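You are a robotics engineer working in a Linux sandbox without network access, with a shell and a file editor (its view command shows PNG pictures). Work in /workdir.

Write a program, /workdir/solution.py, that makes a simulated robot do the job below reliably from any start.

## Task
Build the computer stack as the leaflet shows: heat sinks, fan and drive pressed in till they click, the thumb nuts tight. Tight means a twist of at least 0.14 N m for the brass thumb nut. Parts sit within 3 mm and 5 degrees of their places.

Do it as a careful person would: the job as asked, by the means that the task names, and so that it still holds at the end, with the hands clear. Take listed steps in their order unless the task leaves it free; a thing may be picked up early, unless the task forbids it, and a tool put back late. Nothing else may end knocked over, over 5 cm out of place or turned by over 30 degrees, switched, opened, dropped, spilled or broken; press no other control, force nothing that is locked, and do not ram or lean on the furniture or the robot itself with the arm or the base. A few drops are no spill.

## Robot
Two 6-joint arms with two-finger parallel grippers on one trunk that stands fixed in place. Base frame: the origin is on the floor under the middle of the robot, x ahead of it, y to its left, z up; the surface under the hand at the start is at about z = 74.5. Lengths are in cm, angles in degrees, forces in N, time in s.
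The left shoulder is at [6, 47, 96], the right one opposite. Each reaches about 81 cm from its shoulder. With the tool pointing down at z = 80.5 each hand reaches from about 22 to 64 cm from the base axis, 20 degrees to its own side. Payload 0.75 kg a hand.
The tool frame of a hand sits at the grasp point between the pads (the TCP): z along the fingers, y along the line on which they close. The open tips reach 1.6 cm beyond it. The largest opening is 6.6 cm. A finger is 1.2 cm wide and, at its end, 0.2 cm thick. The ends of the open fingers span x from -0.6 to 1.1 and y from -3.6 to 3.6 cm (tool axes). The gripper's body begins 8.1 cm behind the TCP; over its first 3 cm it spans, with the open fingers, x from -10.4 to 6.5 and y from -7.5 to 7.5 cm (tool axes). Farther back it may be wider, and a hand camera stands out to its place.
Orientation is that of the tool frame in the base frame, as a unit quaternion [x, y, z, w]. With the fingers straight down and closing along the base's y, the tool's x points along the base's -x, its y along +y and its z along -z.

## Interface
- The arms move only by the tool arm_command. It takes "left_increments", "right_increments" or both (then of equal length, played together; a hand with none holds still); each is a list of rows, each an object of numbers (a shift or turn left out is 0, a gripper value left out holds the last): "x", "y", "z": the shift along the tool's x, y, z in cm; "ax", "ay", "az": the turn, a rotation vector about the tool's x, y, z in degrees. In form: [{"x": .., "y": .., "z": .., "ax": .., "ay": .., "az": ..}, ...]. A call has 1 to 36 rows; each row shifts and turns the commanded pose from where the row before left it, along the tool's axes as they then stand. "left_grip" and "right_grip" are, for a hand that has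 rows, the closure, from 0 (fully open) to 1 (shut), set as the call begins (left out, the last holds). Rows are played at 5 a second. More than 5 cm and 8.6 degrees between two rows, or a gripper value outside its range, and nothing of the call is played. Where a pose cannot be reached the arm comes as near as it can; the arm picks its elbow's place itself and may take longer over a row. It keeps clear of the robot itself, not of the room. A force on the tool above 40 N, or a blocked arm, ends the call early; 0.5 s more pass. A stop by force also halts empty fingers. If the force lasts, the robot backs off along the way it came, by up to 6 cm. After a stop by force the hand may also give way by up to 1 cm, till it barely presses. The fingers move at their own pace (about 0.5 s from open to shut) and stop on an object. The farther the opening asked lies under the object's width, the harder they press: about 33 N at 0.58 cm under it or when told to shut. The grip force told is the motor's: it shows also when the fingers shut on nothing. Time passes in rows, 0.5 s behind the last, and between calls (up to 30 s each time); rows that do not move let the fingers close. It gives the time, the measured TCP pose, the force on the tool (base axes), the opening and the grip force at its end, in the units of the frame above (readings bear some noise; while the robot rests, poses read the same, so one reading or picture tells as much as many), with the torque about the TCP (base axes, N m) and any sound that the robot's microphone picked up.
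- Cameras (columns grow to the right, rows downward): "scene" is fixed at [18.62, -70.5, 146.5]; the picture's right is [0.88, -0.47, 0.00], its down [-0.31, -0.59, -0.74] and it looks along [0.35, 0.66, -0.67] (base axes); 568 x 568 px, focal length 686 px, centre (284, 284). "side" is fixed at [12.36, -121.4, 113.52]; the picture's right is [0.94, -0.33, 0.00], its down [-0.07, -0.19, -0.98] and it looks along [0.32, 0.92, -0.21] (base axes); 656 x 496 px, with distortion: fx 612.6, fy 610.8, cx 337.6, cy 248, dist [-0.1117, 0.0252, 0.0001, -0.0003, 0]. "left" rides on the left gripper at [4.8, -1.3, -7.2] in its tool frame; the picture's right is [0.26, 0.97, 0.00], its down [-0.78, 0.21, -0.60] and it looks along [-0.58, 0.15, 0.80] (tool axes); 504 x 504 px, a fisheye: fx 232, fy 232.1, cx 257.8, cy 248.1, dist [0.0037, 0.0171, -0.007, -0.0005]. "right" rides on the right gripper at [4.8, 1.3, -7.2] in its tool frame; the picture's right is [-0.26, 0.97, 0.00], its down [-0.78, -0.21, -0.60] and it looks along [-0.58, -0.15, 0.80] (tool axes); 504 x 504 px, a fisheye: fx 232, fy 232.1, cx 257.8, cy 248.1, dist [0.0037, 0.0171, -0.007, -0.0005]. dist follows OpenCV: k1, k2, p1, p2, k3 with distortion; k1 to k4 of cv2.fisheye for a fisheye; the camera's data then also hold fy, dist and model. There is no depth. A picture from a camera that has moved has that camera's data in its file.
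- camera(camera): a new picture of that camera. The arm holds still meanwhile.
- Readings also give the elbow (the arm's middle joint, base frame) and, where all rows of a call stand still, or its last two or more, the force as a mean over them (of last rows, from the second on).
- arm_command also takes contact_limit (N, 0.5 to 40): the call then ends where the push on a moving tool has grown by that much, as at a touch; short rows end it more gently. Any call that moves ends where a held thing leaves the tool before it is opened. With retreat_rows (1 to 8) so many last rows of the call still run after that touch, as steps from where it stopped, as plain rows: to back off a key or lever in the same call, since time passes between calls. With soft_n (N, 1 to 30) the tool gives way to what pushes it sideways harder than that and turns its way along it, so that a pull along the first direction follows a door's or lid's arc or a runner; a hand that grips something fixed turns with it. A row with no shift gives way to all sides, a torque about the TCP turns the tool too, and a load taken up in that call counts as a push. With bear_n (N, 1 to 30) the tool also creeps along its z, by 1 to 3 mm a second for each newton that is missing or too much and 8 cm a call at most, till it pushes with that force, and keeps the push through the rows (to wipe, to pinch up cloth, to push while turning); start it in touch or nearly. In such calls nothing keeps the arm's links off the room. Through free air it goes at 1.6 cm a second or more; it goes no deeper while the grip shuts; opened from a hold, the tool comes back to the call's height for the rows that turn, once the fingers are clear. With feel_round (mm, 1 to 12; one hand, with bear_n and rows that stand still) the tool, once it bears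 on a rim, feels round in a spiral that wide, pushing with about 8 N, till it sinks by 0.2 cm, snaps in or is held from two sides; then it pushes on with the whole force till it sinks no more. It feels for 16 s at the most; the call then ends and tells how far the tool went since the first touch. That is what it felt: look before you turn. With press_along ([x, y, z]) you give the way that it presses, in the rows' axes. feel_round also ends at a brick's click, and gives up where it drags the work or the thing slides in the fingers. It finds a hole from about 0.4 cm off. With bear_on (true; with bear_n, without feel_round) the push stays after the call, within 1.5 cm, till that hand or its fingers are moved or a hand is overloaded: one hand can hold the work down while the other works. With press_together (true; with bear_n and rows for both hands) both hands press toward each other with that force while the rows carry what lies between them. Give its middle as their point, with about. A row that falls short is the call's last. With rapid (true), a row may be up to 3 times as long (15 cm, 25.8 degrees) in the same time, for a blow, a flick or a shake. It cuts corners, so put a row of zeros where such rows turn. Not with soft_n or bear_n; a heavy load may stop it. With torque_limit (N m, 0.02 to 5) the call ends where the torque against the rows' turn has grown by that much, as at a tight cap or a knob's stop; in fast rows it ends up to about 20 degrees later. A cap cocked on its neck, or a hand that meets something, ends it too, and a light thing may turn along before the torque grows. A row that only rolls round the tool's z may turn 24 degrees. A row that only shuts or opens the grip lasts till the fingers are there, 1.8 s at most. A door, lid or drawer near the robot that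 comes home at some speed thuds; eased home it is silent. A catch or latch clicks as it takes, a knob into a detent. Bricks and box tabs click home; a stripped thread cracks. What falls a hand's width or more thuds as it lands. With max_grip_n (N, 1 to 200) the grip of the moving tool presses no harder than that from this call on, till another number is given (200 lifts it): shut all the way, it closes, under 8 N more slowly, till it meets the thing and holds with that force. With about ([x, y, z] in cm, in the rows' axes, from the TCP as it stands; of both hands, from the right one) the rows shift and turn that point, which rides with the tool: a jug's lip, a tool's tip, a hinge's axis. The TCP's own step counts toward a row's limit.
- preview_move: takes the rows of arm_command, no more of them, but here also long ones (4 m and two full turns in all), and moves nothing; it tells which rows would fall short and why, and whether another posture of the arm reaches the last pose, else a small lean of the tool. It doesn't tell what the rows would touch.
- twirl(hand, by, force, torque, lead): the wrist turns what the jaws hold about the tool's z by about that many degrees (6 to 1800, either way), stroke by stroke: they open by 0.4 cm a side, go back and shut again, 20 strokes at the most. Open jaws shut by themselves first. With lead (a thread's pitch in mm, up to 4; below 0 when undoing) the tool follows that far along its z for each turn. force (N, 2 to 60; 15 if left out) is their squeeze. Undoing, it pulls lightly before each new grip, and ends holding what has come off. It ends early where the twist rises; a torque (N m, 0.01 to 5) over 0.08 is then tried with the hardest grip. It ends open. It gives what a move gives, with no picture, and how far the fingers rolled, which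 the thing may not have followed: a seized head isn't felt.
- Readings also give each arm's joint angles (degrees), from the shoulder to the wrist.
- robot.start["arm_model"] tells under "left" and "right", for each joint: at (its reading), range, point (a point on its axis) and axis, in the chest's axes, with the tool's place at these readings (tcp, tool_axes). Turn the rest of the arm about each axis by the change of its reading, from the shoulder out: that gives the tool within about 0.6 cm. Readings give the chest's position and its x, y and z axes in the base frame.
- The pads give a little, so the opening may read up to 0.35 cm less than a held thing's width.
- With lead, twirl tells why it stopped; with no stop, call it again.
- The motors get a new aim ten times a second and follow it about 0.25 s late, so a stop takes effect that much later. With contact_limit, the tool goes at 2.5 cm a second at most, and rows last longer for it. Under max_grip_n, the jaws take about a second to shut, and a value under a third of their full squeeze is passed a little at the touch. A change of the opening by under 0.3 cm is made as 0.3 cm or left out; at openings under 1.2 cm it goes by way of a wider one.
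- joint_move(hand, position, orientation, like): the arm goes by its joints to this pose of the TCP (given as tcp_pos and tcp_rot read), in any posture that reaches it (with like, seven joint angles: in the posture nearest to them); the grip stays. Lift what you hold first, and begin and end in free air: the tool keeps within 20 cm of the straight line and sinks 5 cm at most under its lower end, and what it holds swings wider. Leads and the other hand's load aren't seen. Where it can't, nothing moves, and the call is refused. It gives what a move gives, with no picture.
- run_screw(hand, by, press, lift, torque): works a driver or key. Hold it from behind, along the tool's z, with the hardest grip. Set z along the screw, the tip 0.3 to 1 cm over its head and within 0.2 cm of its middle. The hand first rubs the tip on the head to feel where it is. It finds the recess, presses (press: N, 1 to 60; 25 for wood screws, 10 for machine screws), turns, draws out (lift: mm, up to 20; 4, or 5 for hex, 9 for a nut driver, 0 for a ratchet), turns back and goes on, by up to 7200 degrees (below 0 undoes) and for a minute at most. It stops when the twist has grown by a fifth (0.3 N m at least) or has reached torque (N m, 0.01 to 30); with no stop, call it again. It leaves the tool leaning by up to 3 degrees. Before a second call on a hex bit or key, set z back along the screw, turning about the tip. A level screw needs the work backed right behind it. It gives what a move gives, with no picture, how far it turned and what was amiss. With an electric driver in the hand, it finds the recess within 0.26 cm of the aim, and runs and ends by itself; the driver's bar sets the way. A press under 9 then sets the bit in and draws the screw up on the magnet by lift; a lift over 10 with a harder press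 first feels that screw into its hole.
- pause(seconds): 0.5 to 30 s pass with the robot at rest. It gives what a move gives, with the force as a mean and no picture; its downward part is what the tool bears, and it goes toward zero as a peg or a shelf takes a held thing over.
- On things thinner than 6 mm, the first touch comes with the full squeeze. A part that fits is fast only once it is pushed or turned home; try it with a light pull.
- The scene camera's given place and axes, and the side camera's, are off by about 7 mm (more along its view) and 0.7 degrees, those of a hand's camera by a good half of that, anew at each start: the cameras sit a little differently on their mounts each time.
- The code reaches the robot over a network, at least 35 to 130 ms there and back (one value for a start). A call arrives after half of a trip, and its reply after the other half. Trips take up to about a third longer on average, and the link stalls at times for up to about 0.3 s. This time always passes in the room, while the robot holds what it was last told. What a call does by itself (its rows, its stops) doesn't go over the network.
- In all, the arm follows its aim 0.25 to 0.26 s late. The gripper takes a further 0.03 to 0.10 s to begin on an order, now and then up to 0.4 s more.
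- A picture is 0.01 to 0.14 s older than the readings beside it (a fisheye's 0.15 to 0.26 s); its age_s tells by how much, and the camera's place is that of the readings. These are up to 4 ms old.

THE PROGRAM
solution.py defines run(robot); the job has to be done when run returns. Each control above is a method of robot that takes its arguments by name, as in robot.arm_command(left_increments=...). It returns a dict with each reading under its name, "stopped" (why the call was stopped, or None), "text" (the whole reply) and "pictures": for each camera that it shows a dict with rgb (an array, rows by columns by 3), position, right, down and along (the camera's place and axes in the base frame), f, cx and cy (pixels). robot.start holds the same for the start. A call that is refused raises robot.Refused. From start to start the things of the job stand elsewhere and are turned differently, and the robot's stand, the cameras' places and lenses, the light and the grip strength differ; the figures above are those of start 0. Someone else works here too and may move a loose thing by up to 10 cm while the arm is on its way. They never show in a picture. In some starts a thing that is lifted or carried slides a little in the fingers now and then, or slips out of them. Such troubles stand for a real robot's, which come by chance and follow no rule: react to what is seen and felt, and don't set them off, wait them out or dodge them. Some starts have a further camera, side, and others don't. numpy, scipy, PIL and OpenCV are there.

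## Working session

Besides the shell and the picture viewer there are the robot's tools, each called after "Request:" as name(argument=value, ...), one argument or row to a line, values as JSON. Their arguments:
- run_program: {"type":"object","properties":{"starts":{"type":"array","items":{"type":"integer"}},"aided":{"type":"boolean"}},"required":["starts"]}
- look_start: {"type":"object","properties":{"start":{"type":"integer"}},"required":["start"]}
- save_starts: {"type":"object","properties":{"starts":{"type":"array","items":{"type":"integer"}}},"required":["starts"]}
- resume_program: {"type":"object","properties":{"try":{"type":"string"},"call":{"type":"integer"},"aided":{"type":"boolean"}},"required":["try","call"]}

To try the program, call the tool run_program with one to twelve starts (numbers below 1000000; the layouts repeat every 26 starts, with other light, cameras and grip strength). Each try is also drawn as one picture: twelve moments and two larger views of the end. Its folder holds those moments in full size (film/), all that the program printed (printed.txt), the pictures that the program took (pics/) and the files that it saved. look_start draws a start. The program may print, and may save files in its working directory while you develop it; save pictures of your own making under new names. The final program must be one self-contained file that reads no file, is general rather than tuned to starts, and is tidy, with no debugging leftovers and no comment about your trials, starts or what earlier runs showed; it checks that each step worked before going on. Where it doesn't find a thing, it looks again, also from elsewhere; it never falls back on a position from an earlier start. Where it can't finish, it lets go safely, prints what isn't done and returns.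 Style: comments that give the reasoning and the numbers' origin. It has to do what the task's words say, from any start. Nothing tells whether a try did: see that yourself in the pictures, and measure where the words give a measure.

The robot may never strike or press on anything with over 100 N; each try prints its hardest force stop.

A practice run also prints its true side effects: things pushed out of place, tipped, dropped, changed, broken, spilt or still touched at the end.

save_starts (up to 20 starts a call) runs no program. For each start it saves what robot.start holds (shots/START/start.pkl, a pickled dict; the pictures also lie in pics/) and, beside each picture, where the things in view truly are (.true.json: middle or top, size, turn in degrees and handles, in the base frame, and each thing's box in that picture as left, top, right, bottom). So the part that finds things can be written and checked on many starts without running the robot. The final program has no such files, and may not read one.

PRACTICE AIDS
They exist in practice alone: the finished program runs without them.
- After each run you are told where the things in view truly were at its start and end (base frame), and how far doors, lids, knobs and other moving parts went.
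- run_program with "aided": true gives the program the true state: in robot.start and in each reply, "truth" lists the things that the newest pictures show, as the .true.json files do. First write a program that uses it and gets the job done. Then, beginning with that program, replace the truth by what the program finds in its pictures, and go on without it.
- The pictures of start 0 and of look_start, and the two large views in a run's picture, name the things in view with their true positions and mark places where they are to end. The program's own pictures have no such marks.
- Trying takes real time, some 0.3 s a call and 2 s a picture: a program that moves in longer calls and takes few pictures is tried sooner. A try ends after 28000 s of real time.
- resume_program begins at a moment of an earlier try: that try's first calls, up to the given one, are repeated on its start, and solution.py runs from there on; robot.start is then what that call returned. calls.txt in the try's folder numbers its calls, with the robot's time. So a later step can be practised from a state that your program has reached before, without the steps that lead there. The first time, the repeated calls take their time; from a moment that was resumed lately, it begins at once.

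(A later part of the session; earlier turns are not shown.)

```bash
cd /workdir && n=$(grep "couldn't be taken" runs/040_start123/notes.txt | cut -d' ' -f1); awk -v n=$n '$1>=n-115 && $1<=n+30' runs/040_start123/notes.txt | grep " grasp \| rest \| load \|closed\|trouble" | cut -c1-140 | head -60
```

```text
498 t997 closed 1.24 1.40 [-0.19  0.07  0.01][ 0.  -0.5  0. ] True
500 t999 load short spacer sup 0.57 exp 27 sur 1 [-0.15  0.04 -0.07][ 0.4 -0.6  0. ] [0.12 0.02 2.51]
502 t1004 load short spacer sup 0.76 exp 26 sur 0 [-0.    0.01  0.01][0.  0.5 0. ] [0.13 0.03 2.52]
516 t1029 grasp right short spacer [54.3  -6.95 75.2 ] 37.33 15.00
520 t1035 closed 1.24 1.40 [ 0.   -0.01 -0.01][ 0.2 -0.1 -0.1] True
522 t1036 load short spacer sup 0.75 exp 32 sur 0 [ 0.03 -0.02  0.01][-0.   0.  -0.2] [-0.6  -0.02  1.4 ]
524 t1041 load short spacer sup 0.69 exp 32 sur 0 [-0. -0.  0.][-0.  -0.6 -0.1] [-0.62 -0.02  1.4 ]
524 t1041 rest right short spacer [33.05 -1.05 75.2 ] 0.01
532 t1052 grasp right short spacer [32.55 -1.98 75.2 ] 35.25 5.00
536 t1057 closed 1.24 1.40 [-0.03  0.03  0.01][-0.  -0.1 -0. ] True
538 t1059 load short spacer sup 0.68 exp 35 sur 0 [-0.   -0.    0.01][ 0.   0.  -0.1] [ 1.49 -0.    1.64]
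540 t1061 load short spacer sup 0.67 exp 35 sur 0 [-0.01  0.    0.01][ 0.   0.1 -0. ] [ 1.49 -0.    1.64]
540 t1061 rest right short spacer [31.95 -2.95 75.2 ] 0.02
548 t1072 grasp right short spacer [32.62 -1.89 75.2 ] 35.25 5.00
552 t1077 closed 1.24 1.40 [-0.15  0.12  0.01][-0.2 -0.5  0. ] True
554 t1079 load short spacer sup 0.64 exp 37 sur 1 [ 0.06 -0.    0.03][-0.  -0.2 -0.1] [-0.53 -0.    1.71]
556 t1081 load short spacer sup 0.64 exp 37 sur 1 [ 0.   -0.    0.01][-0.  0. -0.] [-0.52 -0.    1.72]
556 t1081 rest right short spacer [33.05 -1.05 75.2 ] 0.02
564 t1091 grasp right short spacer [32.57 -1.89 75.2 ] 35.25 5.00
568 t1097 closed 1.24 1.40 [-0.01  0.01  0.01][ 0.1 -0.  -0.1] True
570 t1099 load short spacer sup 0.68 exp 35 sur 1 [-0.04  0.02 -0.  ][ 0.  -0.1 -0.1] [1.38 0.01 1.62]
572 t1101 load short spacer sup 0.68 exp 35 sur 0 [-0.01 -0.    0.01][-0.   0.1  0. ] [1.37 0.01 1.63]
572 t1101 rest right short spacer [31.95 -2.95 75.2 ] 0.03
580 t1111 grasp right short spacer [32.57 -1.77 75.2 ] 35.25 5.00
584 t1117 closed 1.24 1.40 [-0.1   0.02  0.01][-0.2 -0.2  0.1] True
586 t1118 load short spacer sup 0.63 exp 35 sur 1 [0.05 0.   0.03][-0.  -0.2 -0.1] [-0.67  0.    1.64]
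588 t1120 load short spacer sup 0.66 exp 34 sur 0 [-0.    0.    0.01][-0.   0.1 -0. ] [-0.67  0.01  1.65]
588 t1120 rest right short spacer [33.05 -1.05 75.2 ] 0.02
596 t1131 grasp right short spacer [32.65 -1.87 75.2 ] 35.25 5.00
600 t1136 closed 1.24 1.40 [-0.05 -0.    0.02][-0.  -0.2  0. ] True
602 t1138 load short spacer sup 0.64 exp 37 sur 1 [0.04 0.01 0.03][-0.  -0.1 -0. ] [-0.52  0.01  1.73]
604 t1140 load short spacer sup 0.63 exp 37 sur 1 [-0.01  0.    0.01][-0. -0. -0.] [-0.52  0.01  1.74]
604 t1140 rest right short spacer [33.05 -1.05 75.2 ] 0.02
610 t1150 trouble the short spacer couldn't be taken upright
614 t1164 grasp left short spacer [32.46 -2.24 75.2 ] 28.07 53.00
618 t1170 closed 1.24 1.40 [ 0.03  0.12 -0.06][-0.2 -0.1 -0.1] True
620 t1172 load short spacer sup 0.61 exp 26 sur 1 [0.01 0.04 0.01][0.1 0.4 0.1] [-0.3   0.03  2.19]
623 t1183 load short spacer sup 0.64 exp 27 sur 1 [ 0.04 -0.    0.03][0.2 0.2 0.1] [-0.25  0.02  2.22]
623 t1183 rest left short spacer [29.5  7.  74.5] 0.19
631 t1197 grasp left short spacer [29.5   6.84 75.6 ] 0.00 0.01
635 t1203 closed 1.24 1.40 [-0.02 -0.03  0.04][-0.  -0.   0.1] True
637 t1205 load short spacer sup 0.67 exp 31 sur 1 [-0.03  0.03 -0.02][-0.  -0.1 -0. ] [0.43 0.04 2.82]
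639 t1209 load short spacer sup 0.64 exp 30 sur 0 [-0.  0.  0.][-0.2 -0.  -0. ] [0.42 0.05 2.83]
```

```bash
cd /workdir && wc -l src/* && cat solution.py && ls runs | tail -20 && grep -n "^def \|^class \|    def " src/h_plan.py src/i_hands.py src/j_job.py src/g_scene.py
```

```text
   108 src/a_geometry.py
   384 src/b_picture.py
   247 src/c_models.py
   253 src/d_arm.py
     7 src/doc.txt
   193 src/e_map.py
   283 src/f_finder.py
   302 src/g_scene.py
   418 src/h_plan.py
   287 src/i_hands.py
   385 src/j_job.py
  2867 total
exec(open('/workdir/dev/harness.py').read())
038_start108
038_start109
038_start110
038_start111
039_start112
039_start113
039_start114
039_start115
040_start112
040_start116
040_start117
040_start118
040_start122
040_start123
040_start126
040_start129
040_start134
040_start136
040_start137
040_start141
src/h_plan.py:17:def hand_points(opening):
src/h_plan.py:30:def load_points(load):
src/h_plan.py:38:def distances(mask):
src/h_plan.py:43:class Obstacles:
src/h_plan.py:48:    def __init__(self, scene, but=(), also=()):
src/h_plan.py:67:    def cost(self, tool, points):
src/h_plan.py:72:    def safe_height(self, tool, points):
src/h_plan.py:77:    def spots(self, kind, builder, keep_out):
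src/h_plan.py:88:class Option:
src/h_plan.py:91:    def __init__(self, arm, tool, width, cost):
src/h_plan.py:95:    def opening(self):
src/h_plan.py:99:def best_option(options, obstacles, limit=30, sequel=None):
src/h_plan.py:121:def pinch(stance, yaw, lean=0.0, side=0.0):
src/h_plan.py:129:def tip_height(tool, opening):
src/h_plan.py:135:def port_grasps(thing, builder):
src/h_plan.py:148:def long_board_grasps(thing, builder):
src/h_plan.py:167:def can_point_up(direction):
src/h_plan.py:175:def tumbled_grasps(thing, arms, righting=True):
src/h_plan.py:198:def part_grasps(thing, arms, spots, spot_costs):
src/h_plan.py:225:def favour(options, near, tried):
src/h_plan.py:227:    def alike(a, b):
src/h_plan.py:237:def leans_on(board, thing):
src/h_plan.py:243:def best_grasp(scene, thing, keep_out=NOWHERE, but=(), also=(), near=None, place=None):
src/h_plan.py:248:    def seating(grasp):
src/h_plan.py:267:def best_resting_place(scene, arm, keep_out=NOWHERE):
src/h_plan.py:272:    def righting(option):
src/h_plan.py:288:def best_seat(arm, load, frame, place, obstacles):
src/h_plan.py:302:def presses(arm, frame, kind, place):
src/h_plan.py:316:def out_of_reach(where, builder):
src/h_plan.py:322:def finished_stack(where):
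src/h_plan.py:330:def lane(grasp):
src/h_plan.py:337:def pulled(where, post, way):
src/h_plan.py:349:def in_lanes(where, gaps):
src/h_plan.py:355:class Pull:
src/h_plan.py:360:    def __init__(self, grasp, way, end, swept, cost):
src/h_plan.py:365:def pulls_along(frame, post, grasp, direction, gaps):
src/h_plan.py:387:def post_grasp(scene, frame, post):
src/h_plan.py:400:def plan_pull(scene, frame, gaps):
src/i_hands.py:14:class Hands:
src/i_hands.py:17:    def __init__(self, robot):
src/i_hands.py:25:    def wake(self):
src/i_hands.py:41:    def park(self, arm):
src/i_hands.py:44:    def take_turn(self, arm):
src/i_hands.py:49:    def look(self, arm):
src/i_hands.py:52:    def look_at(self, place, yaw=0, height=13, beyond=2):
src/i_hands.py:63:    def search(self, place, wanted):
src/i_hands.py:72:    def survey(self):
src/i_hands.py:88:    def follow_hints(self):
src/i_hands.py:96:    def find(self, kind):
src/i_hands.py:98:        def effort(thing):
src/i_hands.py:111:    def travel(self, arm, target, opening=None):
src/i_hands.py:132:    def go(self, arm, *targets, **how):
src/i_hands.py:145:    def recover(self, arm):
src/i_hands.py:150:    def settle(self, arm, target, tolerance):
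src/i_hands.py:160:    def plan_grasp(self, thing, keep_out, place=None, near=None):
src/i_hands.py:175:    def approach(self, thing, keep_out, place):
src/i_hands.py:197:    def pick(self, thing, keep_out=NOWHERE, place=None):
src/i_hands.py:236:    def release(self, arm, opening, rise):
src/i_hands.py:243:    def resting_place(self, arm, keep_out):
src/i_hands.py:253:    def set_down(self, arm, keep_out=NOWHERE):
src/i_hands.py:283:    def relay(self, thing, keep_out):
src/j_job.py:12:class Job(Hands):
src/j_job.py:15:    def __init__(self, robot):
src/j_job.py:19:    def prepare(self):
src/j_job.py:50:    def pull(self, frame, pull):
src/j_job.py:72:    def confirm_frame(self, view, frame):
src/j_job.py:76:    def touched(self, frame):
src/j_job.py:80:    def fetch(self, kind, place):
src/j_job.py:89:    def sight(self, frame, seat):
src/j_job.py:99:    def insert(self, frame, place, entry):
src/j_job.py:134:    def lower(self, tool, depth):
src/j_job.py:152:    def wiggle(self, tool):
src/j_job.py:164:    def put_in(self, index):
src/j_job.py:181:    def check_seat(self, index):
src/j_job.py:213:    def take_back(self, index, where, fault):
src/j_job.py:221:    def press_home(self, index):
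src/j_job.py:240:    def take_nut(self, nut, offset):
src/j_job.py:270:    def check_nut_held(self):
src/j_job.py:274:    def stroke(self):
src/j_job.py:282:    def wrench(self):
src/j_job.py:292:    def turn_home(self, nut):
src/j_job.py:315:    def screw_down(self, index):
src/j_job.py:332:    def do_step(self, index):
src/j_job.py:348:    def empty_hands(self):
src/j_job.py:353:    def attempt(self, name, action, *arguments):
src/j_job.py:368:    def build(self, done=0):
src/j_job.py:371:    def carry_on(self, ready, done):  #DEV
src/j_job.py:384:def run(robot):
src/g_scene.py:11:def cells(points):
src/g_scene.py:15:def at_cells(layer, points):
src/g_scene.py:20:def raise_heights(heights, model, where):
src/g_scene.py:33:def footprint(thing):
src/g_scene.py:37:class Floor:
src/g_scene.py:40:    def __init__(self, views, things):
src/g_scene.py:64:    def clear(self, area):
src/g_scene.py:68:    def block(self, place):
src/g_scene.py:73:    def shows(self, place, eye):
src/g_scene.py:79:    def patches(self):
src/g_scene.py:86:    def on_grid(overhead, layer):
src/g_scene.py:92:    def _leaflet(bare, white):
src/g_scene.py:113:class Scene:
src/g_scene.py:116:    def __init__(self, arms):
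src/g_scene.py:123:    def set_built(self, count):
src/g_scene.py:133:    def all_of(self, *kinds):
src/g_scene.py:136:    def lacks(self, kind):
src/g_scene.py:140:    def frame_is_lost(self):
src/g_scene.py:143:    def covers(self, view, place, radius, but=None):
src/g_scene.py:154:    def track(self, view, thing):
src/g_scene.py:181:    def _turn_over(self, view, thing, covers):
src/g_scene.py:192:    def update(self, view, search=False, reach=40):
src/g_scene.py:206:    def confirm(self, view, thing):
src/g_scene.py:212:    def _forget(self, overhead):
src/g_scene.py:220:    def discover(self, view):
src/g_scene.py:256:    def _enter(self, view, overhead, kind, fit):
src/g_scene.py:292:    def take_in(self, views):
```

```bash
cd /workdir && cat src/j_job.py
```

```text
# ---------------------------------------------------------------------------
# The job
# ---------------------------------------------------------------------------

CLEAR = TABLE + OVER_POSTS + TIP + 0.7   # a height of the TCP with the fingers over the stack
ROLL_RANGE = 160                         # degrees either way, 15 short of the last joint's stops
TIGHT = 0.14 + 0.04                      # N m: the task's twist and the wrist's friction
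AMPLY_TIGHT = 0.255                      # about where the whole frame begins to turn along
NUT_OPENING = 2.9                        # leaves 0.5 cm on either side of a nut


class Job(Hands):
    """Builds the stack step by step."""

    def __init__(self, robot):
        super().__init__(robot)
        self.snaps_before, self.nut_is_down = 0, False

    def prepare(self):
        """Brings the frame within upright reach, where it shuts no far part off."""
        scene, pulls = self.scene, 0
        for _ in range(20):
            frame = self.find(FRAME)
            grasps = {thing: best_grasp(scene, thing) for thing in scene.all_of(*SMALL_PARTS)
                      if thing.misses < 2}
            lanes = NOWHERE.copy()
            for thing, grasp in grasps.items():
                freed = not grasp and best_grasp(scene, thing, but=[frame])
                if freed:
                    lanes |= lane(freed)
            pull, gaps = None, distances(lanes)
            if out_of_reach(frame.pose, self.builder) > 0 or in_lanes(frame.pose, gaps + 0.7):
                pull = plan_pull(scene, frame, gaps)
            stack = finished_stack(pull.end if pull else frame.pose)
            first = (pull.parts if pull else []) + [
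                thing for thing, grasp in grasps.items()
                if grasp and not best_grasp(scene, thing, but=[frame], also=[stack])]
            NOTE("prepare", pull and (pull.way, pull.cost), [part.kind.name for part in first], lanes.any(), out_of_reach(frame.pose, self.builder))  #DEV
            if first:
                self.relay(first[0], lanes | (distances(pull.swept if pull else NOWHERE) < 1))
            elif pull:
                self.pull(frame, pull)
                pulls += 1
                if pulls % 5 == 0:
                    # That many pulls hint at something on the map that isn't there.
                    self.survey()
            else:
                return

    def pull(self, frame, pull):
        """Pulls the frame by a post, 9 cm at the most, and looks where it has got to."""
        arm, scene, grasp = self.builder, self.scene, pull.grasp
        self.take_turn(arm)
        hold = inverse(frame.pose) @ grasp.tool
        self.travel(arm, at_height(grasp.tool, CLEAR), grasp.opening)
        self.confirm_frame(self.look(arm), frame)
        tool = frame.pose @ hold
        self.go(arm, at_height(tool, TABLE + POST_TOP + TIP + 0.5), step=1.0, learn=0.6)
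        self.go(arm, tool, step=1.5, learn=0)
        arm.grip(0)
        before = arm.tool
        if arm.opening > 0.15:
            arm.move(shift(*pull.way * min(1, 9 / length(pull.way))) @ tool, step=0.7, learn=0)
        gone = arm.tool[:3, 3] - before[:3, 3]
        self.release(arm, grasp.opening, CLEAR - tool[2, 3])
        frame.pose = pulled(frame.pose, apply(hold, (PAD_X, 0, TIP))[:2], gone * (1, 1, 0))
        scene.map.loosen(frame, spread([0.8, 0.8, 0], [0, 0, 7]))
        expected = frame.pose  #DEV
        self.confirm_frame(self.look_at(frame.middle), frame)
        NOTE("pulled", gone, to_twist(inverse(expected) @ frame.pose))  #DEV

    def confirm_frame(self, view, frame):
        if not self.scene.confirm(view, frame):
            raise Trouble("the frame isn't where it was")

    def touched(self, frame):
        """The frame stands loose, so each touch may have shifted it a little."""
        self.scene.map.loosen(frame, spread([0.12, 0.12, 0], [0, 0, 0.8]))

    def fetch(self, kind, place):
        """Gets a part into the building hand, by way of the table where need be."""
        for _ in range(6):
            arm = self.pick(self.find(kind), place=place)
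            if arm is self.builder and arm.load.sits_well:
                return
            self.set_down(arm)
        raise Trouble(f"the {kind.name} couldn't be taken upright")

    def sight(self, frame, seat):
        """Looks at the frame and the held part, and returns the tool's pose with that seated."""
        arm, view = self.builder, self.look(self.builder)
        self.scene.update(view, reach=24)
        if frame.misses or frame not in self.scene.map.things:
            raise Trouble("the frame isn't where it was")
        if not (arm.load.inspect(view) and arm.load.sits_well):
            raise Trouble(f"the {arm.load.kind.name} has slid in the fingers")
        return frame.pose @ seat @ inverse(arm.load.pose)

    def insert(self, frame, place, entry):
        """Lowers the held part into its place, and returns the tool's pose there."""
        arm, kind = self.builder, self.builder.load.kind
        option = best_seat(arm, arm.load, frame, place, Obstacles(self.scene))
        if option is None:
            raise Trouble(f"the {kind.name} can't be brought to its place as it is held")
        NOTE("seat", kind.name, option.cost)  #DEV
        above, depth = shift(z=OVER_POSTS - place[2]), entry - place[2]
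        lookout = above @ option.tool
        if kind in BOARDS:
            # A board hides what is under it, so the frame is looked at from beside it.
            lookout = min((shift(*side * lookout[:3, 1] * (1, 1, 0)) @ lookout
                           for side in (-11, 11)), key=lambda where: length(arm.wrist(where)))
        self.travel(arm, lookout)
        tool = self.sight(frame, option.seat)
        if kind is NUT:
            # It goes on with the wrist wound back, so that the first stroke is a long one.
            spin = pose(about_z(ROLL_RANGE - arm.posture(tool)[5] / DEG))
            option.seat = option.seat @ spin
            tool = frame.pose @ option.seat @ inverse(arm.load.pose)
        if kind in BOARDS or entry < POST_TOP:
            self.go(arm, above @ tool, step=2.5)
        for attempt in range(7):
            if attempt or kind not in SPACERS:
                self.go(arm, shift(z=depth + 1.0) @ tool, step=1.5, learn=0.3 * (not attempt))
                tool = self.sight(frame, option.seat)
            # After two misses the aim circles round, in case the pictures mislead.
            aim = shift(*about_z(137 * attempt) @ (0.03 * attempt * (attempt > 1), 0, 0)) @ tool
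            self.settle(arm, shift(z=depth + 0.25) @ aim, 0.07)
            if self.lower(aim, depth):
                return aim
            self.touched(frame)
        self.go(arm, shift(z=depth + 1.0) @ tool, step=1.5, learn=0)
        raise Trouble(f"the {kind.name} doesn't go into its place")

    def lower(self, tool, depth):
        """Goes down in stages, as long as the part follows. Returns whether it is down."""
        arm, kind = self.builder, self.builder.load.kind
        # The tool ends up to 0.15 cm from its aim; a part that is caught on a post or on a rim
        # holds it at least 0.25 cm higher. Parts that snap rest on their clips, 0.15 cm high
        # at the most, and a nut rests on its thread.
        stages = [(depth - 0.9, 0.28), (depth - 1.6, 0.5), (0.05, 0.5)] if depth > 2 else [
            (0, {MAIN: 0.17, PANEL: 0.17, SMALL_SINK: 0.2, NUT: 0.5}.get(kind, 0.3))]
        for height, allowed in stages:
            self.go(arm, shift(z=height) @ tool, step=0.35 if height > depth - 1 else 0.9,
                    push=5 * (not height), learn=0)
            if kind is PANEL:
                self.wiggle(tool)
            NOTE("gap", kind.name, arm.tool[2, 3] - tool[2, 3] - height, allowed)  #DEV
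            if arm.tool[2, 3] - tool[2, 3] > height + allowed:
                return False
        return True

    def wiggle(self, tool):
        """Rocks the held panel to and fro, since one end may be caught on the posts' shoulders.

        Sideways the arm gives by 0.3 cm a newton, so these are gentle nudges.
        """
        arm = self.builder
        panel, hold = shift(z=-0.15) @ tool @ arm.load.pose, inverse(arm.load.pose)
        nudges = [(2.5, 0, 0), (-2.5, 0, 0), (0, 0.5, 0), (0, -0.5, 0), (0, 0, 0.5), (0, 0, -0.5),
                  (1.5, 0, 0), (-1.5, 0, 0), (0, 0, 0)]
        self.go(arm, *[panel @ pose(about_z(yaw), (x, y, 0)) @ hold
                       for yaw, x, y in nudges for _ in range(2)], step=0.7, learn=0)

    def put_in(self, index):
        """Fetches a step's part and leaves it in its place. A nut is given its first turn."""
        arm, (kind, place, entry) = self.builder, STEPS[index]
        self.fetch(kind, place)
        frame = self.find(FRAME)
        self.take_turn(arm)
        self.snaps_before, self.nut_is_down = self.link.snaps, False
        self.insert(frame, place, entry)
        self.touched(frame)
        self.scene.set_built(index + 1)
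        if kind is NUT:
            arm.load = None
            self.stroke()
        self.release(arm, max(arm.opening + 1.0, NUT_OPENING * (kind is NUT)),
                     CLEAR - arm.tool[2, 3])
        arm.grip(FULL_OPENING)

    def check_seat(self, index):
        """Looks for a step's part in its place and returns its pose. Else it is sought again."""
        kind, place, _ = STEPS[index]
        frame = self.find(FRAME)
        for yaw in (None, 0, 120, -120):
            if yaw is None:
                view = self.look(self.builder)
                if not self.scene.confirm(view, frame):
                    continue
            else:
                view = self.look_at(frame.middle, yaw)
                self.confirm_frame(view, frame)
            in_camera, others = inverse(view.camera) @ frame.pose, frame_model()
            for other, at, _ in STEPS[:index]:
                others.include(other.model, *at, weight=0)
            fit = Fit(view.picture, slots_model() if kind is PANEL else kind.model,
                      in_camera @ shift(*place), spread(0.15, 1.5), [(others, in_camera)]).search()
            NOTE("check", kind.name, fit)  #DEV
            if fit.support > 0.35:
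                # A board that lies flat shows no corner more than 0.12 cm high.
                rise = fit.twist[2] + np.abs(fit.twist[[4, 3]]) @ kind.size[:2] / 2
                if kind in BOARDS and rise > 0.17:
                    self.take_back(index, view.camera @ fit.pose, "is caught above its place")
                # A part in its socket shows within 0.15 cm of the middle.
                if kind in SNAPPING and self.link.snaps == self.snaps_before and (
                        np.abs(fit.twist[:2]).max() > 0.22):
                    self.take_back(index, view.camera @ fit.pose, "sits on its socket's rim")
                return view.camera @ fit.pose
        self.scene.set_built(index)
        self.hints[kind] = frame.middle
        raise Trouble(f"the {kind.name} isn't in its place")

    def take_back(self, index, where, fault):
        """Counts a part that sits badly as loose again, so that it is put in anew."""
        kind = STEPS[index][0]
        self.scene.set_built(index)
        self.scene.upset.add(kind)
        self.scene.map.add(Thing(kind, kind.model, where), spread(0.1, 1))
        raise Trouble(f"the {kind.name} {fault}")

    def press_home(self, index):
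        """Presses on a part's top with the fingers' ends, ever harder, until it snaps."""
        arm, (kind, place, _), frame = self.builder, STEPS[index], self.find(FRAME)
        option = best_option(presses(arm, frame, kind, place), Obstacles(self.scene), 200)
        if option is None:
            raise Trouble(f"the {kind.name} can't be reached to press it")
        self.take_turn(arm)
        self.travel(arm, at_height(option.tool, CLEAR), option.opening)
        self.go(arm, shift(z=0.6) @ option.tool, step=1.5, learn=0.6)
        self.go(arm, shift(z=-0.2) @ option.tool, step=0.3, learn=0)
        # A snap takes up to 30 N. The reading holds 3 N of friction, and 40 N stop the arm.
        for push in range(6, 70, 5):
            done = arm.move(shift(z=-0.4) @ option.tool, step=0.3, push=push, learn=0)
            NOTE("gap", "press", arm.tool[:3, 3] - option.tool[:3, 3], push, arm.reading("force"))  #DEV
            if self.link.snaps > self.snaps_before or arm.reading("force")[2] > 34 or not done:
                break
        self.go(arm, at_height(option.tool, CLEAR), step=1.5, learn=0)
        self.touched(frame)

    def take_nut(self, nut, offset):
        """Winds the wrist back and shuts the fingers on a nut that is on its post.

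        The nut comes to lie offset cm from the wrist's axis. Returns where it is.
        """
        arm = self.builder
        arm.move(arm.tool, learn=0)
        arm.roll(arm.reading("joint angles")[-1] - ROLL_RANGE, 23, opening=NUT_OPENING)
        view = self.look(arm)
        # The last push may have turned the whole frame a little.
        fit = max((Fit(view.picture, NUT.model, inverse(view.camera) @ shift(*nut),
                       spread([doubt, doubt, 0.07], 0.5)).search() for doubt in (0.2, 0.6)),
                  key=lambda fit: fit.support)
        NOTE("check", "nut", fit)  #DEV
        # A blurred nut still has a support of 0.3, whereas an empty place has about 0.12.
        if fit.support < 0.22:
            raise Trouble("the thumb nut isn't between the fingers")
        nut = np.r_[(view.camera @ fit.pose)[:2, 3], nut[2]]
        # The fingers' ends stay midway between the panel and the nut's top.
        rotation = tool_rotation(heading(arm.tool[:3, 0]) + 180)
        tool = pose(rotation, nut + (0.55 + TIP) * UP - offset * rotation[:, 0])
        for _ in range(4):
            if length((arm.tool - tool)[:3, 3] * (1, 1, 0.7)) < 0.11:
                break
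            arm.move(tool, step=0.7, learn=0.3)
        NOTE("centred", nut, apply(inverse(arm.tool), nut))  #DEV
        arm.grip(0)
        self.check_nut_held()
        return nut

    def check_nut_held(self):
        if self.builder.opening < NUT.size[0] - 0.4:
            raise Trouble("the thumb nut slipped out of the fingers")

    def stroke(self):
        """Turns the nut as far as the wrist goes. Returns whether it ran freely all the way."""
        arm = self.builder
        done = arm.roll(arm.reading("joint angles")[-1] + ROLL_RANGE, 20, feed=0.1,
                        torque_limit=0.1)
        NOTE("gap", "roll", arm.tool[:3, 3], arm.reading("joint angles")[-1], arm.reading("wrist_torque")[2], arm.opening)  #DEV
        return done

    def wrench(self):
        """Turns on by up to 40 degrees about the pads' middle. Returns the highest twist read."""
        arm, twists = self.builder, []
        while len(twists) < 4 and max(twists, default=0) < AMPLY_TIGHT:
            arm.roll(10, 5, pivot=PAD_X)
            self.check_nut_held()
            twists.append(arm.reading("wrist_torque")[2])
        NOTE("gap", "wrench", np.array(twists), arm.tool[:3, 3], arm.opening)  #DEV
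        return max(twists)

    def turn_home(self, nut):
        """Runs a nut down in long strokes, and tightens it in short ones.

        The fingers slip on the knurl at 0.15 to 0.3 N m, by the grip's strength, so they can't
        strip the thread. Each new hold winds it a little tighter, whereas a longer slip would
        roll the nut out of them.
        """
        twists = []
        for strokes in range(20):
            if not self.nut_is_down:
                # Each stroke takes the nut 0.45 mm down the 3 mm of thread.
                rest = max(0.25 - 0.045 * strokes, 0) * UP
                nut = self.take_nut(nut + rest, 0.06) - rest
                self.nut_is_down, twists = not self.stroke(), []
                self.check_nut_held()
                continue
            nut = self.take_nut(nut, PAD_X)
            twists.append(self.wrench())
            if sum(int(twist > TIGHT) + int(twist > AMPLY_TIGHT) for twist in twists) >= 4:
                return
            self.nut_is_down = len(twists) < 2 or max(twists[-2:]) > TIGHT - 0.06
        raise Trouble("the thumb nut doesn't get tight")

    def screw_down(self, index):
        arm, frame = self.builder, self.find(FRAME)
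        nut = apply(frame.pose, STEPS[index][1])
        self.take_turn(arm)
        wound = arm.posture(pose(DOWN, nut + (0.55 + TIP) * UP))
        wound[5] = ROLL_RANGE * DEG
        tool = arm.forward(wound)[0]
        self.travel(arm, at_height(tool, CLEAR), NUT_OPENING)
        self.go(arm, shift(z=1.2) @ tool, step=1.0, learn=0.6)
        try:
            self.turn_home(nut)
        finally:
            self.release(arm, NUT_OPENING, CLEAR - arm.tool[2, 3])
            self.scene.map.loosen(frame, NUDGE)
            arm.synchronise()
            arm.grip(FULL_OPENING)

    def do_step(self, index):
        kind = STEPS[index][0]
        if self.scene.built == index:
            if (not index or out_of_reach(self.find(FRAME).pose, self.builder) > 1.0
                    or not best_grasp(self.scene, self.find(kind))):
                self.prepare()
            self.put_in(index)
        self.check_seat(index)
        if kind in SNAPPING and self.link.snaps == self.snaps_before:
            self.press_home(index)
            if self.link.snaps == self.snaps_before:
                self.take_back(index, self.check_seat(index), "didn't click")
        if kind is NUT:
            self.screw_down(index)
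            self.check_seat(index)

    def empty_hands(self):
        for arm in self.arms:
            if arm.load:
                self.set_down(arm)

    def attempt(self, name, action, *arguments):
        """Tries an action with empty hands, ten times at the most. Returns whether it worked."""
        for tries in range(10):
            try:
                self.empty_hands()
                if tries % 4 == 3 and action == self.do_step:
                    # So many setbacks hint at something that is wrong on the map.
                    self.survey()
                action(*arguments)
                return True
            except Trouble as trouble:
                print(f"{name}: {trouble}")
                NOTE("trouble", str(trouble))  #DEV
        return False

    def build(self, done=0):
        ready = self.attempt("waking", self.wake) and self.attempt("looking round", self.survey)
        self.carry_on(ready, done)  #DEV
    def carry_on(self, ready, done):  #DEV
        while ready and done < len(STEPS):
            NOTE("step", self, done)  #DEV
            ready = self.attempt(STEPS[done][0].name, self.do_step, done)
            done += ready
        NOTE("step", self, done)  #DEV
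        NOTE("audit", self, done)  #DEV
        for arm in self.arms:
            self.attempt("parking", self.park, arm)
        if done < len(STEPS):
            print("not done:", ", ".join(kind.name for kind, _, _ in STEPS[done:]))


def run(robot):
    Job(robot).build()
```

```bash
cd /workdir && cat src/h_plan.py
```

```text
# ---------------------------------------------------------------------------
# Planning: grasps, free places and ways that touch nothing
# ---------------------------------------------------------------------------

# The left arm builds, because the boards wait on its side. With the fingers straight down
# it can work, and hover over the posts, up to this distance from its shoulder.
UPRIGHT_REACH = 57.0

# How high above a part's underside the fingers' ends take it. They stay above the sockets'
# rims (0.5 and 0.4 cm) and reach 0.5 cm below the long boards.
GRIP_HEIGHT = {MAIN: 0.95, ADDON: -0.5, PANEL: -0.45, FAN: 0.62, DRIVE: 0.62, LARGE_SINK: 0.85,
               SMALL_SINK: 0.75, LONG_SPACER: 1.9, SHORT_SPACER: 1.2, NUT: 0.5}
PLAY = 1.2   # how much wider than a thing the fingers open round it
OVER_POSTS = POST_TOP + 1.3   # the height at which a part's underside passes over the frame


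def hand_points(opening):
    """Points on the fingers and on the gripper's body, in the tool's axes."""
    depth, along, across = np.meshgrid([0, 0.3, 0.6, 1, 1.5, 2, 2.6, 3.3, 4, 4.8, 5.6, 6.5],
                                       np.linspace(0, 1, 8), np.linspace(0, 1, 4))
    finger = np.stack([-0.12 - 0.365 * depth + along * (0.97 + 0.565 * depth),
                       opening / 2 + 0.1 * depth + across * (0.24 + 0.33 * depth),
                       TIP - depth], -1).reshape(-1, 3)
    body = np.stack(np.meshgrid(np.linspace(-10.4, 6.5, 12), np.linspace(-7.5, 7.5, 11),
                                [-8.1, -12, -16]), -1).reshape(-1, 3)
    outside = (body[:, 2] > -9) | (np.abs(body[:, 0] + 1.95) > 8)
    return np.vstack([finger, finger * (1, -1, 1), body[outside]])


def load_points(load):
    """Points on a held thing, in the tool's axes."""
    if load is None:
        return np.zeros((0, 3))
    shares = np.stack(np.meshgrid(*[np.linspace(-0.5, 0.5, 9)] * 2, [0, 1]), -1).reshape(-1, 3)
    return apply(load.pose, shares * load.kind.size)


def distances(mask):
    """For each cell, the distance to the nearest one of a mask."""
    return cv2.distanceTransform((~mask).astype(np.uint8), cv2.DIST_L2, 5) * CELL


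class Obstacles:
    """The height of everything on the table, widened by a near, a fair and a good margin."""

    MARGINS, COSTS = (0.25, 0.5, 1.25), (40, 4, 1.5)

    def __init__(self, scene, but=(), also=()):
        self.heights = scene.floor.heights.copy()
        for thing in but:
            # What a thing rests on, the rack or the peg plate, isn't in the way of its grasp.
            # If nothing else helps, the fingers also feel their way down beside those.
            if thing.kind is MAIN or not thing.on_table or thing.setbacks > 1:
                near = distances(footprint(thing)) < max(2.5, 2.0 * thing.setbacks)
                self.heights[near & (self.heights < 2)] = 0
        for thing in [*scene.map.things, *also]:
            if thing not in but:
                raise_heights(self.heights, thing.model, thing.pose)
        # Nothing is set down beyond the tape, nor round a lost frame. That may have been
        # moved by 10 cm, and reaches 9 cm from its middle.
        self.taboo = ~scene.floor.own
        if scene.frame_is_lost():
            self.taboo |= np.linalg.norm(GRID - scene.frame_was[:2], axis=-1) < 19
        self.layers = np.dstack([cv2.dilate(self.heights, disc(margin / CELL))
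                                 for margin in self.MARGINS])

    def cost(self, tool, points):
        points = apply(tool, points)
        depths = (at_cells(self.layers, points) + TABLE - points[:, 2:]).max(0)
        return np.clip(depths / 0.3 + 0.3, 0, 1) @ self.COSTS

    def safe_height(self, tool, points):
        """The TCP's height at which the points pass 1 cm over everything."""
        points = apply(tool, points)
        return tool[2, 3] + 1.0 + (at_cells(self.layers, points)[:, 2] + TABLE - points[:, 2]).max()

    def spots(self, kind, builder, keep_out):
        """Free places for a part, 1.5 cm apart, with a cost for crowded and for far ones."""
        room = np.minimum(distances((self.heights > 0) | self.taboo), distances(keep_out) + 1.5)
        room = room[::6, ::6].ravel() - length(kind.size[:2]) / 2
        spots = GRID[::6, ::6].reshape(-1, 2)
        reach = np.linalg.norm(spots - builder.shoulder[:2], axis=1)
        costs = 1.5 * np.maximum(3.5 - room, 0) + np.where(reach < UPRIGHT_REACH - 1, 0, reach / 3)
        usable = (room > (0.6 if kind in BOARDS else 1.2)) & (reach > 28) & (reach < 66)
        return spots[usable], costs[usable]


class Option:
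    """A pose for an arm's tool, the width between its fingers there, and its cost."""

    def __init__(self, arm, tool, width, cost):
        self.arm, self.tool, self.width, self.cost = arm, tool, width, cost

    @property
    def opening(self):
        return min(self.width + PLAY, FULL_OPENING)


def best_option(options, obstacles, limit=30, sequel=None):
    """The cheapest option, with the costs of its clearance, posture and sequel; or None.

    Those three costs together must stay under the limit.
    """
    best = None
    for option in sorted(options, key=lambda option: option.cost):
        allowed = min(limit, best.cost - option.cost) if best else limit
        if allowed <= 0:
            break
        if option.arm.reaches(option.tool):
            more = obstacles.cost(option.tool, hand_points(option.opening))
            if more < allowed:
                more += option.arm.strain(option.tool)
            if more < allowed and sequel:
                more += sequel(option)
            if more < allowed:
                option.cost += more
                best = option
    return best


def pinch(stance, yaw, lean=0.0, side=0.0):
    """The tool's pose with the middle between the fingers' ends at a stance's origin."""
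    rotation = tool_rotation(yaw, lean, side)
    # A leaning pad meets an upright side a little behind its end.
    return stance @ pose(rotation, -rotation @ (PAD_X, 0, TIP) + (
        about_z(yaw) @ (0.3 * np.sin(lean * DEG), 0, 0)))


def tip_height(tool, opening):
    """How high over the table the lowest corner of the fingers' ends is."""
    corners = list(product((-0.12, 0.85), (-opening / 2, opening / 2), [TIP]))
    return apply(tool, corners)[:, 2].min() - TABLE


def port_grasps(thing, builder):
    """The main board lies too flat for its edges, so it is taken by its ports.

    That is across the middle one if possible, else across the right one or along all three.
    """
    for x, along, width, cost in ((-0.85, 0, 1.6, 0), (0.75, 0, 1.6, 2), (-0.95, 90, 4.8, 3)):
        stance = thing.pose @ shift(x, -2.1, GRIP_HEIGHT[MAIN])
        for yaw, lean, side in product((0, 180), range(-32, 33, 8), range(-20, 21, 5)):
            tool = pinch(stance, along + yaw, lean, side)
            yield Option(builder, tool, width, cost + (abs(lean) + 3 * abs(side)) / 8
                         + angle_between(tool[:3, 2], -UP) / 20)


def long_board_grasps(thing, builder):
    """Grasps across its long edges, as deep as the table allows.

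    The add-on board is too thin for that on the bare table, but has a header in its middle.
    """
    kind, depth = thing.kind, GRIP_HEIGHT[thing.kind]
    for yaw, lean, side in product((0, 180), range(-16, 17, 4), (0, -2.5, 2.5, -5, 5)):
        cost = (abs(lean) + 3 * abs(side)) / 4
        for x in (0, -1.5, 1.5, -3, 3):
            tool = pinch(thing.pose @ shift(x, 0, depth), yaw, lean, side)
            rise = max(0.08 - tip_height(tool, FULL_OPENING), 0)
            if depth + rise < (0.18 if kind is PANEL else -0.1):
                yield Option(builder, shift(z=rise) @ tool, kind.size[1],
                             cost + 3 * abs(x) + 20 * rise)
        if kind is ADDON:
            yield Option(builder, pinch(thing.pose @ shift(0.6, 0, 0.45), yaw, lean, side), 3.6,
                         cost + 10)


def can_point_up(direction):
    """Whether the tool can lean so that a direction in its axes points up.

    Beyond -44 and 60 degrees the gripper's body would meet the table before the fingers.
    """
    return abs(direction[1]) < 0.7 and -44 < heading(-direction[[2, 0]]) < 60


def tumbled_grasps(thing, arms, righting=True):
    """Grasps of a part that lies on its side or upside down.

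    The righting ones lean so far, one way or the other, that the hand can give it
    a quarter turn toward upright. The others only serve to move it.
    """
    kind, axis = thing.kind, thing.pose[:3, 2]
    square = about_z(heading(axis if thing.lying else thing.pose[:3, 0]))
    # A hold a little toward its top keeps the fingers off the table once it is upright.
    middle = thing.middle + 0.2 * axis * (thing.lying and kind not in SPACERS)
    for yaw, lean in product(range(0, 360, 90 if thing.lying or kind.period else 30),
                             (-37, 53) if righting else range(-25, 36, 10)):
        depth = min(0.15, thing.height / 2 - 0.12 - 0.5 * np.sin(abs(lean) * DEG))
        tool = pinch(pose(square, middle - depth * UP), yaw, lean)
        own = tool[:3, :3].T @ thing.pose[:3, :3]
        width = kind.size[np.abs(own[1]).argmax()]
        ends = (own[:, 2], -own[:, 2])[:1 + (kind in SPACERS)]
        if not (righting and thing.lying) or any(map(can_point_up, ends)):
            # Held across its longer side, a part is turned about that and doesn't stand on end.
            cost = (8 if righting else 35) + abs(lean) / 20 + abs(kind.size[:2].max() - width) * 2
            yield from (Option(arm, tool, width, cost) for arm in arms)


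def part_grasps(thing, arms, spots, spot_costs):
    """Upright grasps of the building arm are the cheapest; all others go by way of a spot."""
    kind = thing.kind
    if not thing.upright:
        # If it is hemmed in, it is first laid down where there is more room.
        yield from tumbled_grasps(thing, arms)
        yield from tumbled_grasps(thing, arms, righting=False)
        return
    for arm, lean in product(arms, (0, -10, *range(8, 51, 6))):
        # The part is set down with the lean with which it was taken, which adds to the reach.
        near = np.linalg.norm(spots - arm.shoulder[:2], axis=1) < (
            ARM_LENGTH - 2 + HAND_LENGTH * np.sin(abs(lean) * DEG))
        detour = 6 + abs(lean) / 10 + spot_costs[near].min(initial=40)
        height = max(GRIP_HEIGHT[kind], 0.25 + 0.5 * np.sin(abs(lean) * DEG))
        for yaw in range(0, 360, 15):
            askew = abs(wrap(yaw, 90)) if kind.period else 0
            width = np.abs(about_z(yaw)[:2, 1]) @ kind.size[:2] if kind.period else kind.size[0]
            tool = pinch(thing.pose @ shift(z=height), yaw, lean)
            # A slight lean may keep the fingers off the posts that stand beside a socket.
            if arm is arms[0] and askew == 0 and abs(lean) <= 10 * (kind in SNAPPING):
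                # The wrist is to spin a nut, so that is taken near the wrist's axis.
                centred = tool @ shift((PAD_X - 0.08) * (kind is NUT))
                yield Option(arm, centred, width, abs(lean) / 4)
            elif askew < (20 if kind is DRIVE else 40):
                yield Option(arm, tool, width, detour + askew / 4)


def favour(options, near, tried):
    """Adds costs for turning away from the pose near, if given, and for repeating failed tries."""
    def alike(a, b):
        # The trace of the turn between them is 1 + 2 cos of its angle, here of 18 degrees.
        return (a[:3, :3] * b[:3, :3]).sum() > 2.9

    for option in options:
        option.cost += 10 * sum(alike(tool, option.tool) for tool in tried)
        option.cost += 8 * (near is not None and not alike(near, option.tool))
        yield option


def leans_on(board, thing):
    """Whether a raised board lies over a part. After three setbacks, that no longer counts."""
    return not board.on_table and board.setbacks < 3 and thing.kind in SMALL_PARTS and (
        grown(footprint(board), 0.5 / CELL) & footprint(thing)).any()


def best_grasp(scene, thing, keep_out=NOWHERE, but=(), also=(), near=None, place=None):
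    """The best way to take a thing, or None. Other things may be thought away, or added.

    If it is to go to a place in the frame, a grasp must also let the hand get there.
    """
    def seating(grasp):
        load = Load(thing, inverse(grasp.tool) @ thing.pose, grasp.width)
        if grasp.arm is not arms[0] or not load.sits_well:
            return 0
        seat = best_seat(grasp.arm, load, frames[0], place, obstacles)
        return min(seat.cost / 5, 9) if seat else np.inf

    # Lifting a part that the main board leans on would tip the board over.
    if any(leans_on(board, thing) for board in scene.all_of(MAIN) if board not in (thing, *but)):
        return None
    arms, obstacles = scene.map.arms, Obstacles(scene, (thing, *but), also)
    frames = scene.all_of(FRAME) if place and thing.kind.period else []
    if thing.kind in BOARDS:
        options = (port_grasps if thing.kind is MAIN else long_board_grasps)(thing, arms[0])
    else:
        options = part_grasps(thing, arms, *obstacles.spots(thing.kind, arms[0], keep_out))
    return best_option(favour(options, near, thing.tried), obstacles, sequel=frames and seating)


def best_resting_place(scene, arm, keep_out=NOWHERE):
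    """The best way to set the held thing on free table, or None.

    It is to rest as nearly upright as the hand can lean, and so that it can be turned on.
    """
    def righting(option):
        thing = Thing(load.kind, load.model, option.tool @ load.pose)
        return 0 if best_option(tumbled_grasps(thing, scene.map.arms), obstacles, 8) else np.inf

    load, obstacles, arm_at = arm.load, Obstacles(scene), arm.tool[:2, 3]
    up = max((axis for axis in AXES if can_point_up(load.pose[:3, :3] @ axis)),
             key=lambda axis: axis[2] - 0.1 * load.pose[2, :3] @ axis)
    rest = load.kind.placed(swing(up, UP), load.kind.height(up) / 2 * UP)
    turned = [pose(about_z(yaw)) @ rest @ inverse(load.pose) for yaw in range(0, 360, 30)]
    spots = zip(*obstacles.spots(load.kind, scene.map.arms[0], keep_out))
    return best_option((Option(arm, shift(*spot, TABLE) @ tool, arm.opening,
                               cost + length(spot - arm_at) / 15)
                        for spot, cost in spots for tool in turned), obstacles,
                       sequel=up[2] < 1 and righting)


def best_seat(arm, load, frame, place, obstacles):
    """The best pose of the tool that puts its load at a place in the frame, or None."""
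    options = []
    for yaw in range(0, 360, load.kind.period or 15):
        tool = frame.pose @ pose(about_z(yaw), place) @ inverse(load.pose)
        # The camera should hang over the frame's middle, from where it sees most of it.
        aside = angle_between(tool[:3, 0] * (1, 1, 0), (frame.middle - tool[:3, 3]) * (1, 1, 0))
        option = Option(arm, tool, load.width - 0.3, aside / 60 * (load.kind not in BOARDS))
        option.seat = pose(about_z(yaw), place)
        if arm.reaches(shift(z=OVER_POSTS - place[2]) @ tool):
            options.append(option)
    return best_option(options, obstacles, 200)


def presses(arm, frame, kind, place):
    """The tool's poses with the fingers' ends on the top of a part in its place."""
    top = frame.pose @ shift(*place) @ shift(z=kind.size[2])
    stance, opening, yaws = top, 0.0, range(0, 360, 15)
    if kind is SMALL_SINK:
        # Its socket lies beyond the studs, so the main board would tip. The other finger
        # holds that down by the large sink, which is 4.2 cm away and 0.2 cm higher.
        stance = top @ pose(turn((0, 3.8 * DEG, 0))) @ shift(-2.1, 0.1)
        opening, yaws = 4.0, (-90, 90)
    for yaw in yaws:
        tool = pinch(stance, yaw)
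        yield Option(arm, tool, opening - PLAY, angle_between(tool[:3, 0], arm.tool[:3, 0]) / 60)


def out_of_reach(where, builder):
    """How far the farthest post of a frame at this pose lies beyond the upright reach."""
    posts = apply(where, [(x, y, 0) for x, y in POSTS])
    return np.linalg.norm(posts[:, :2] - builder.shoulder[:2], axis=1).max() - UPRIGHT_REACH


def finished_stack(where):
    """The room that the stack will take at this pose, with 0.5 cm to spare."""
    stack = Thing(FRAME, Model(), where)
    stack.model.block(0, 0, 0, PLATE_TOP, 8.0, 4.7)
    stack.model.block(0, 0, 0, PANEL_LEVEL + 1.5, 7.1, 3.6)
    return stack


def lane(grasp):
    """The table over which the hand, in this grasp, is lower than the finished stack."""
    points = apply(grasp.tool, hand_points(grasp.opening))
    low = points[points[:, 2] < TABLE + PANEL_LEVEL + 2]
    return fill_hull(np.zeros(NOWHERE.shape, np.uint8), cells(low)) > 0


def pulled(where, post, way):
    """The frame's pose after a post has been pulled some way.

    Friction acts some 7 cm from the frame's middle, so it swings in behind the post.
    """
    for step in np.tile(way / 5, (5, 1)):
        lever = where[:3, :3] @ (*post, 0)
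        spin = turn(np.cross(lever, step) / (7.0 ** 2 + lever @ lever))
        where = pose(spin @ where[:3, :3], where[:3, 3] + lever + step - spin @ lever)
    return where


def in_lanes(where, gaps):
    """Whether the stack would stand in a lane. gaps holds the cells' distances from them."""
    outline = [(x, y, 0) for x in np.linspace(-7.1, 7.1, 9) for y in (-3.6, 0, 3.6)]
    return at_cells(gaps, apply(where, outline)).min() < 1.5


class Pull:
    """A straight pull on one post: its way, the frame's pose at its end and the table swept."""

    PLATE = np.array([(-7.5, -4.2, 0), (7.5, -4.2, 0), (7.5, 4.2, 0), (-7.5, 4.2, 0)])

    def __init__(self, grasp, way, end, swept, cost):
        self.grasp, self.way, self.end, self.swept = grasp, way, end, swept > 0
        self.cost, self.parts = grasp.cost + length(way) / 2 + cost, []


def pulls_along(frame, post, grasp, direction, gaps):
    """The pull in one direction that brings the frame within reach and out of the lanes.

    While it is out of reach, one that leaves it in a lane will also do, and at worst
    a short one that brings it nearer and turns it for the next.
    """
    end, swept = frame.pose, np.zeros(NOWHERE.shape, np.uint8)
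    too_far = out_of_reach(end, grasp.arm) > 0
    for gone in range(1, 35):
        end = pulled(end, post, direction)
        # The farther it goes, the less sure its turn is.
        margin = np.sign(Pull.PLATE) * min(0.25 * gone, 1.2)
        fill_hull(swept, cells(apply(end, Pull.PLATE + margin)))
        beyond = out_of_reach(end, grasp.arm) + 1.5
        if beyond < 0 and not in_lanes(end, gaps):
            yield Pull(grasp, direction * gone, end, swept, 0)
            return
        if too_far and (beyond < 0 or gone == 7):
            yield Pull(grasp, direction * gone, end, swept, 100 + 10 * max(beyond, 0))
            too_far = beyond >= 0


def post_grasp(scene, frame, post):
    """The best grasp of a post, as low as the parts on it allow, so that the frame doesn't tip."""
    rest = Thing(FRAME, Model(), frame.pose)
    rest.model.solids = frame.model.solids[(frame.model.solids[:, :2] != post).any(1)
                                           | (frame.model.solids[:, 3] < POST_TOP - 0.5)]
    obstacles = Obstacles(scene, [frame], [rest])
    level = min(at_cells(obstacles.heights, apply(frame.pose, (*post, 0))) + 1.0, POST_TOP - 0.3)
    capped = any(kind is NUT and place[:2] == post for kind, place, _ in STEPS[:scene.built])
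    stance, width = frame.pose @ shift(*post, level), NUT.size[0] if capped else 0.55
    return best_option([Option(scene.map.arms[0], pinch(stance, yaw, lean), width, lean / 8)
                        for yaw in range(0, 360, 15) for lean in range(0, 36, 5)], obstacles)


def plan_pull(scene, frame, gaps):
    """The best pull, with the parts that lie in its way; or None."""
    others = [(thing, footprint(thing)) for thing in scene.map.things if thing is not frame]
    fixed = scene.floor.heights > 0
    for thing in scene.all_of(FRAME, MAIN):
        fixed &= ~grown(footprint(thing), 1.0 / CELL) | (scene.floor.heights > 1.5)
    fixed |= ~scene.floor.own & ~grown(footprint(frame), 0.5 / CELL)
    inward, best = heading(scene.map.arms[0].shoulder - frame.middle), None
    for post in POSTS:
        grasp = post_grasp(scene, frame, post)
        for swerve in range(-104, 105, 8) if grasp else ():
            for pull in pulls_along(frame, post, grasp, about_z(inward + swerve)[:, 0], gaps):
                pull.parts = [thing for thing, cover in others if (cover & pull.swept).any()]
                pull.cost += 10 * np.count_nonzero(fixed & pull.swept) * CELL ** 2 + sum(
                    {MAIN: 15, ADDON: np.inf, PANEL: np.inf}.get(thing.kind, 6)
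                    for thing in pull.parts)
                if pull.cost < (best.cost if best else np.inf):
                    best = pull
    return best
```

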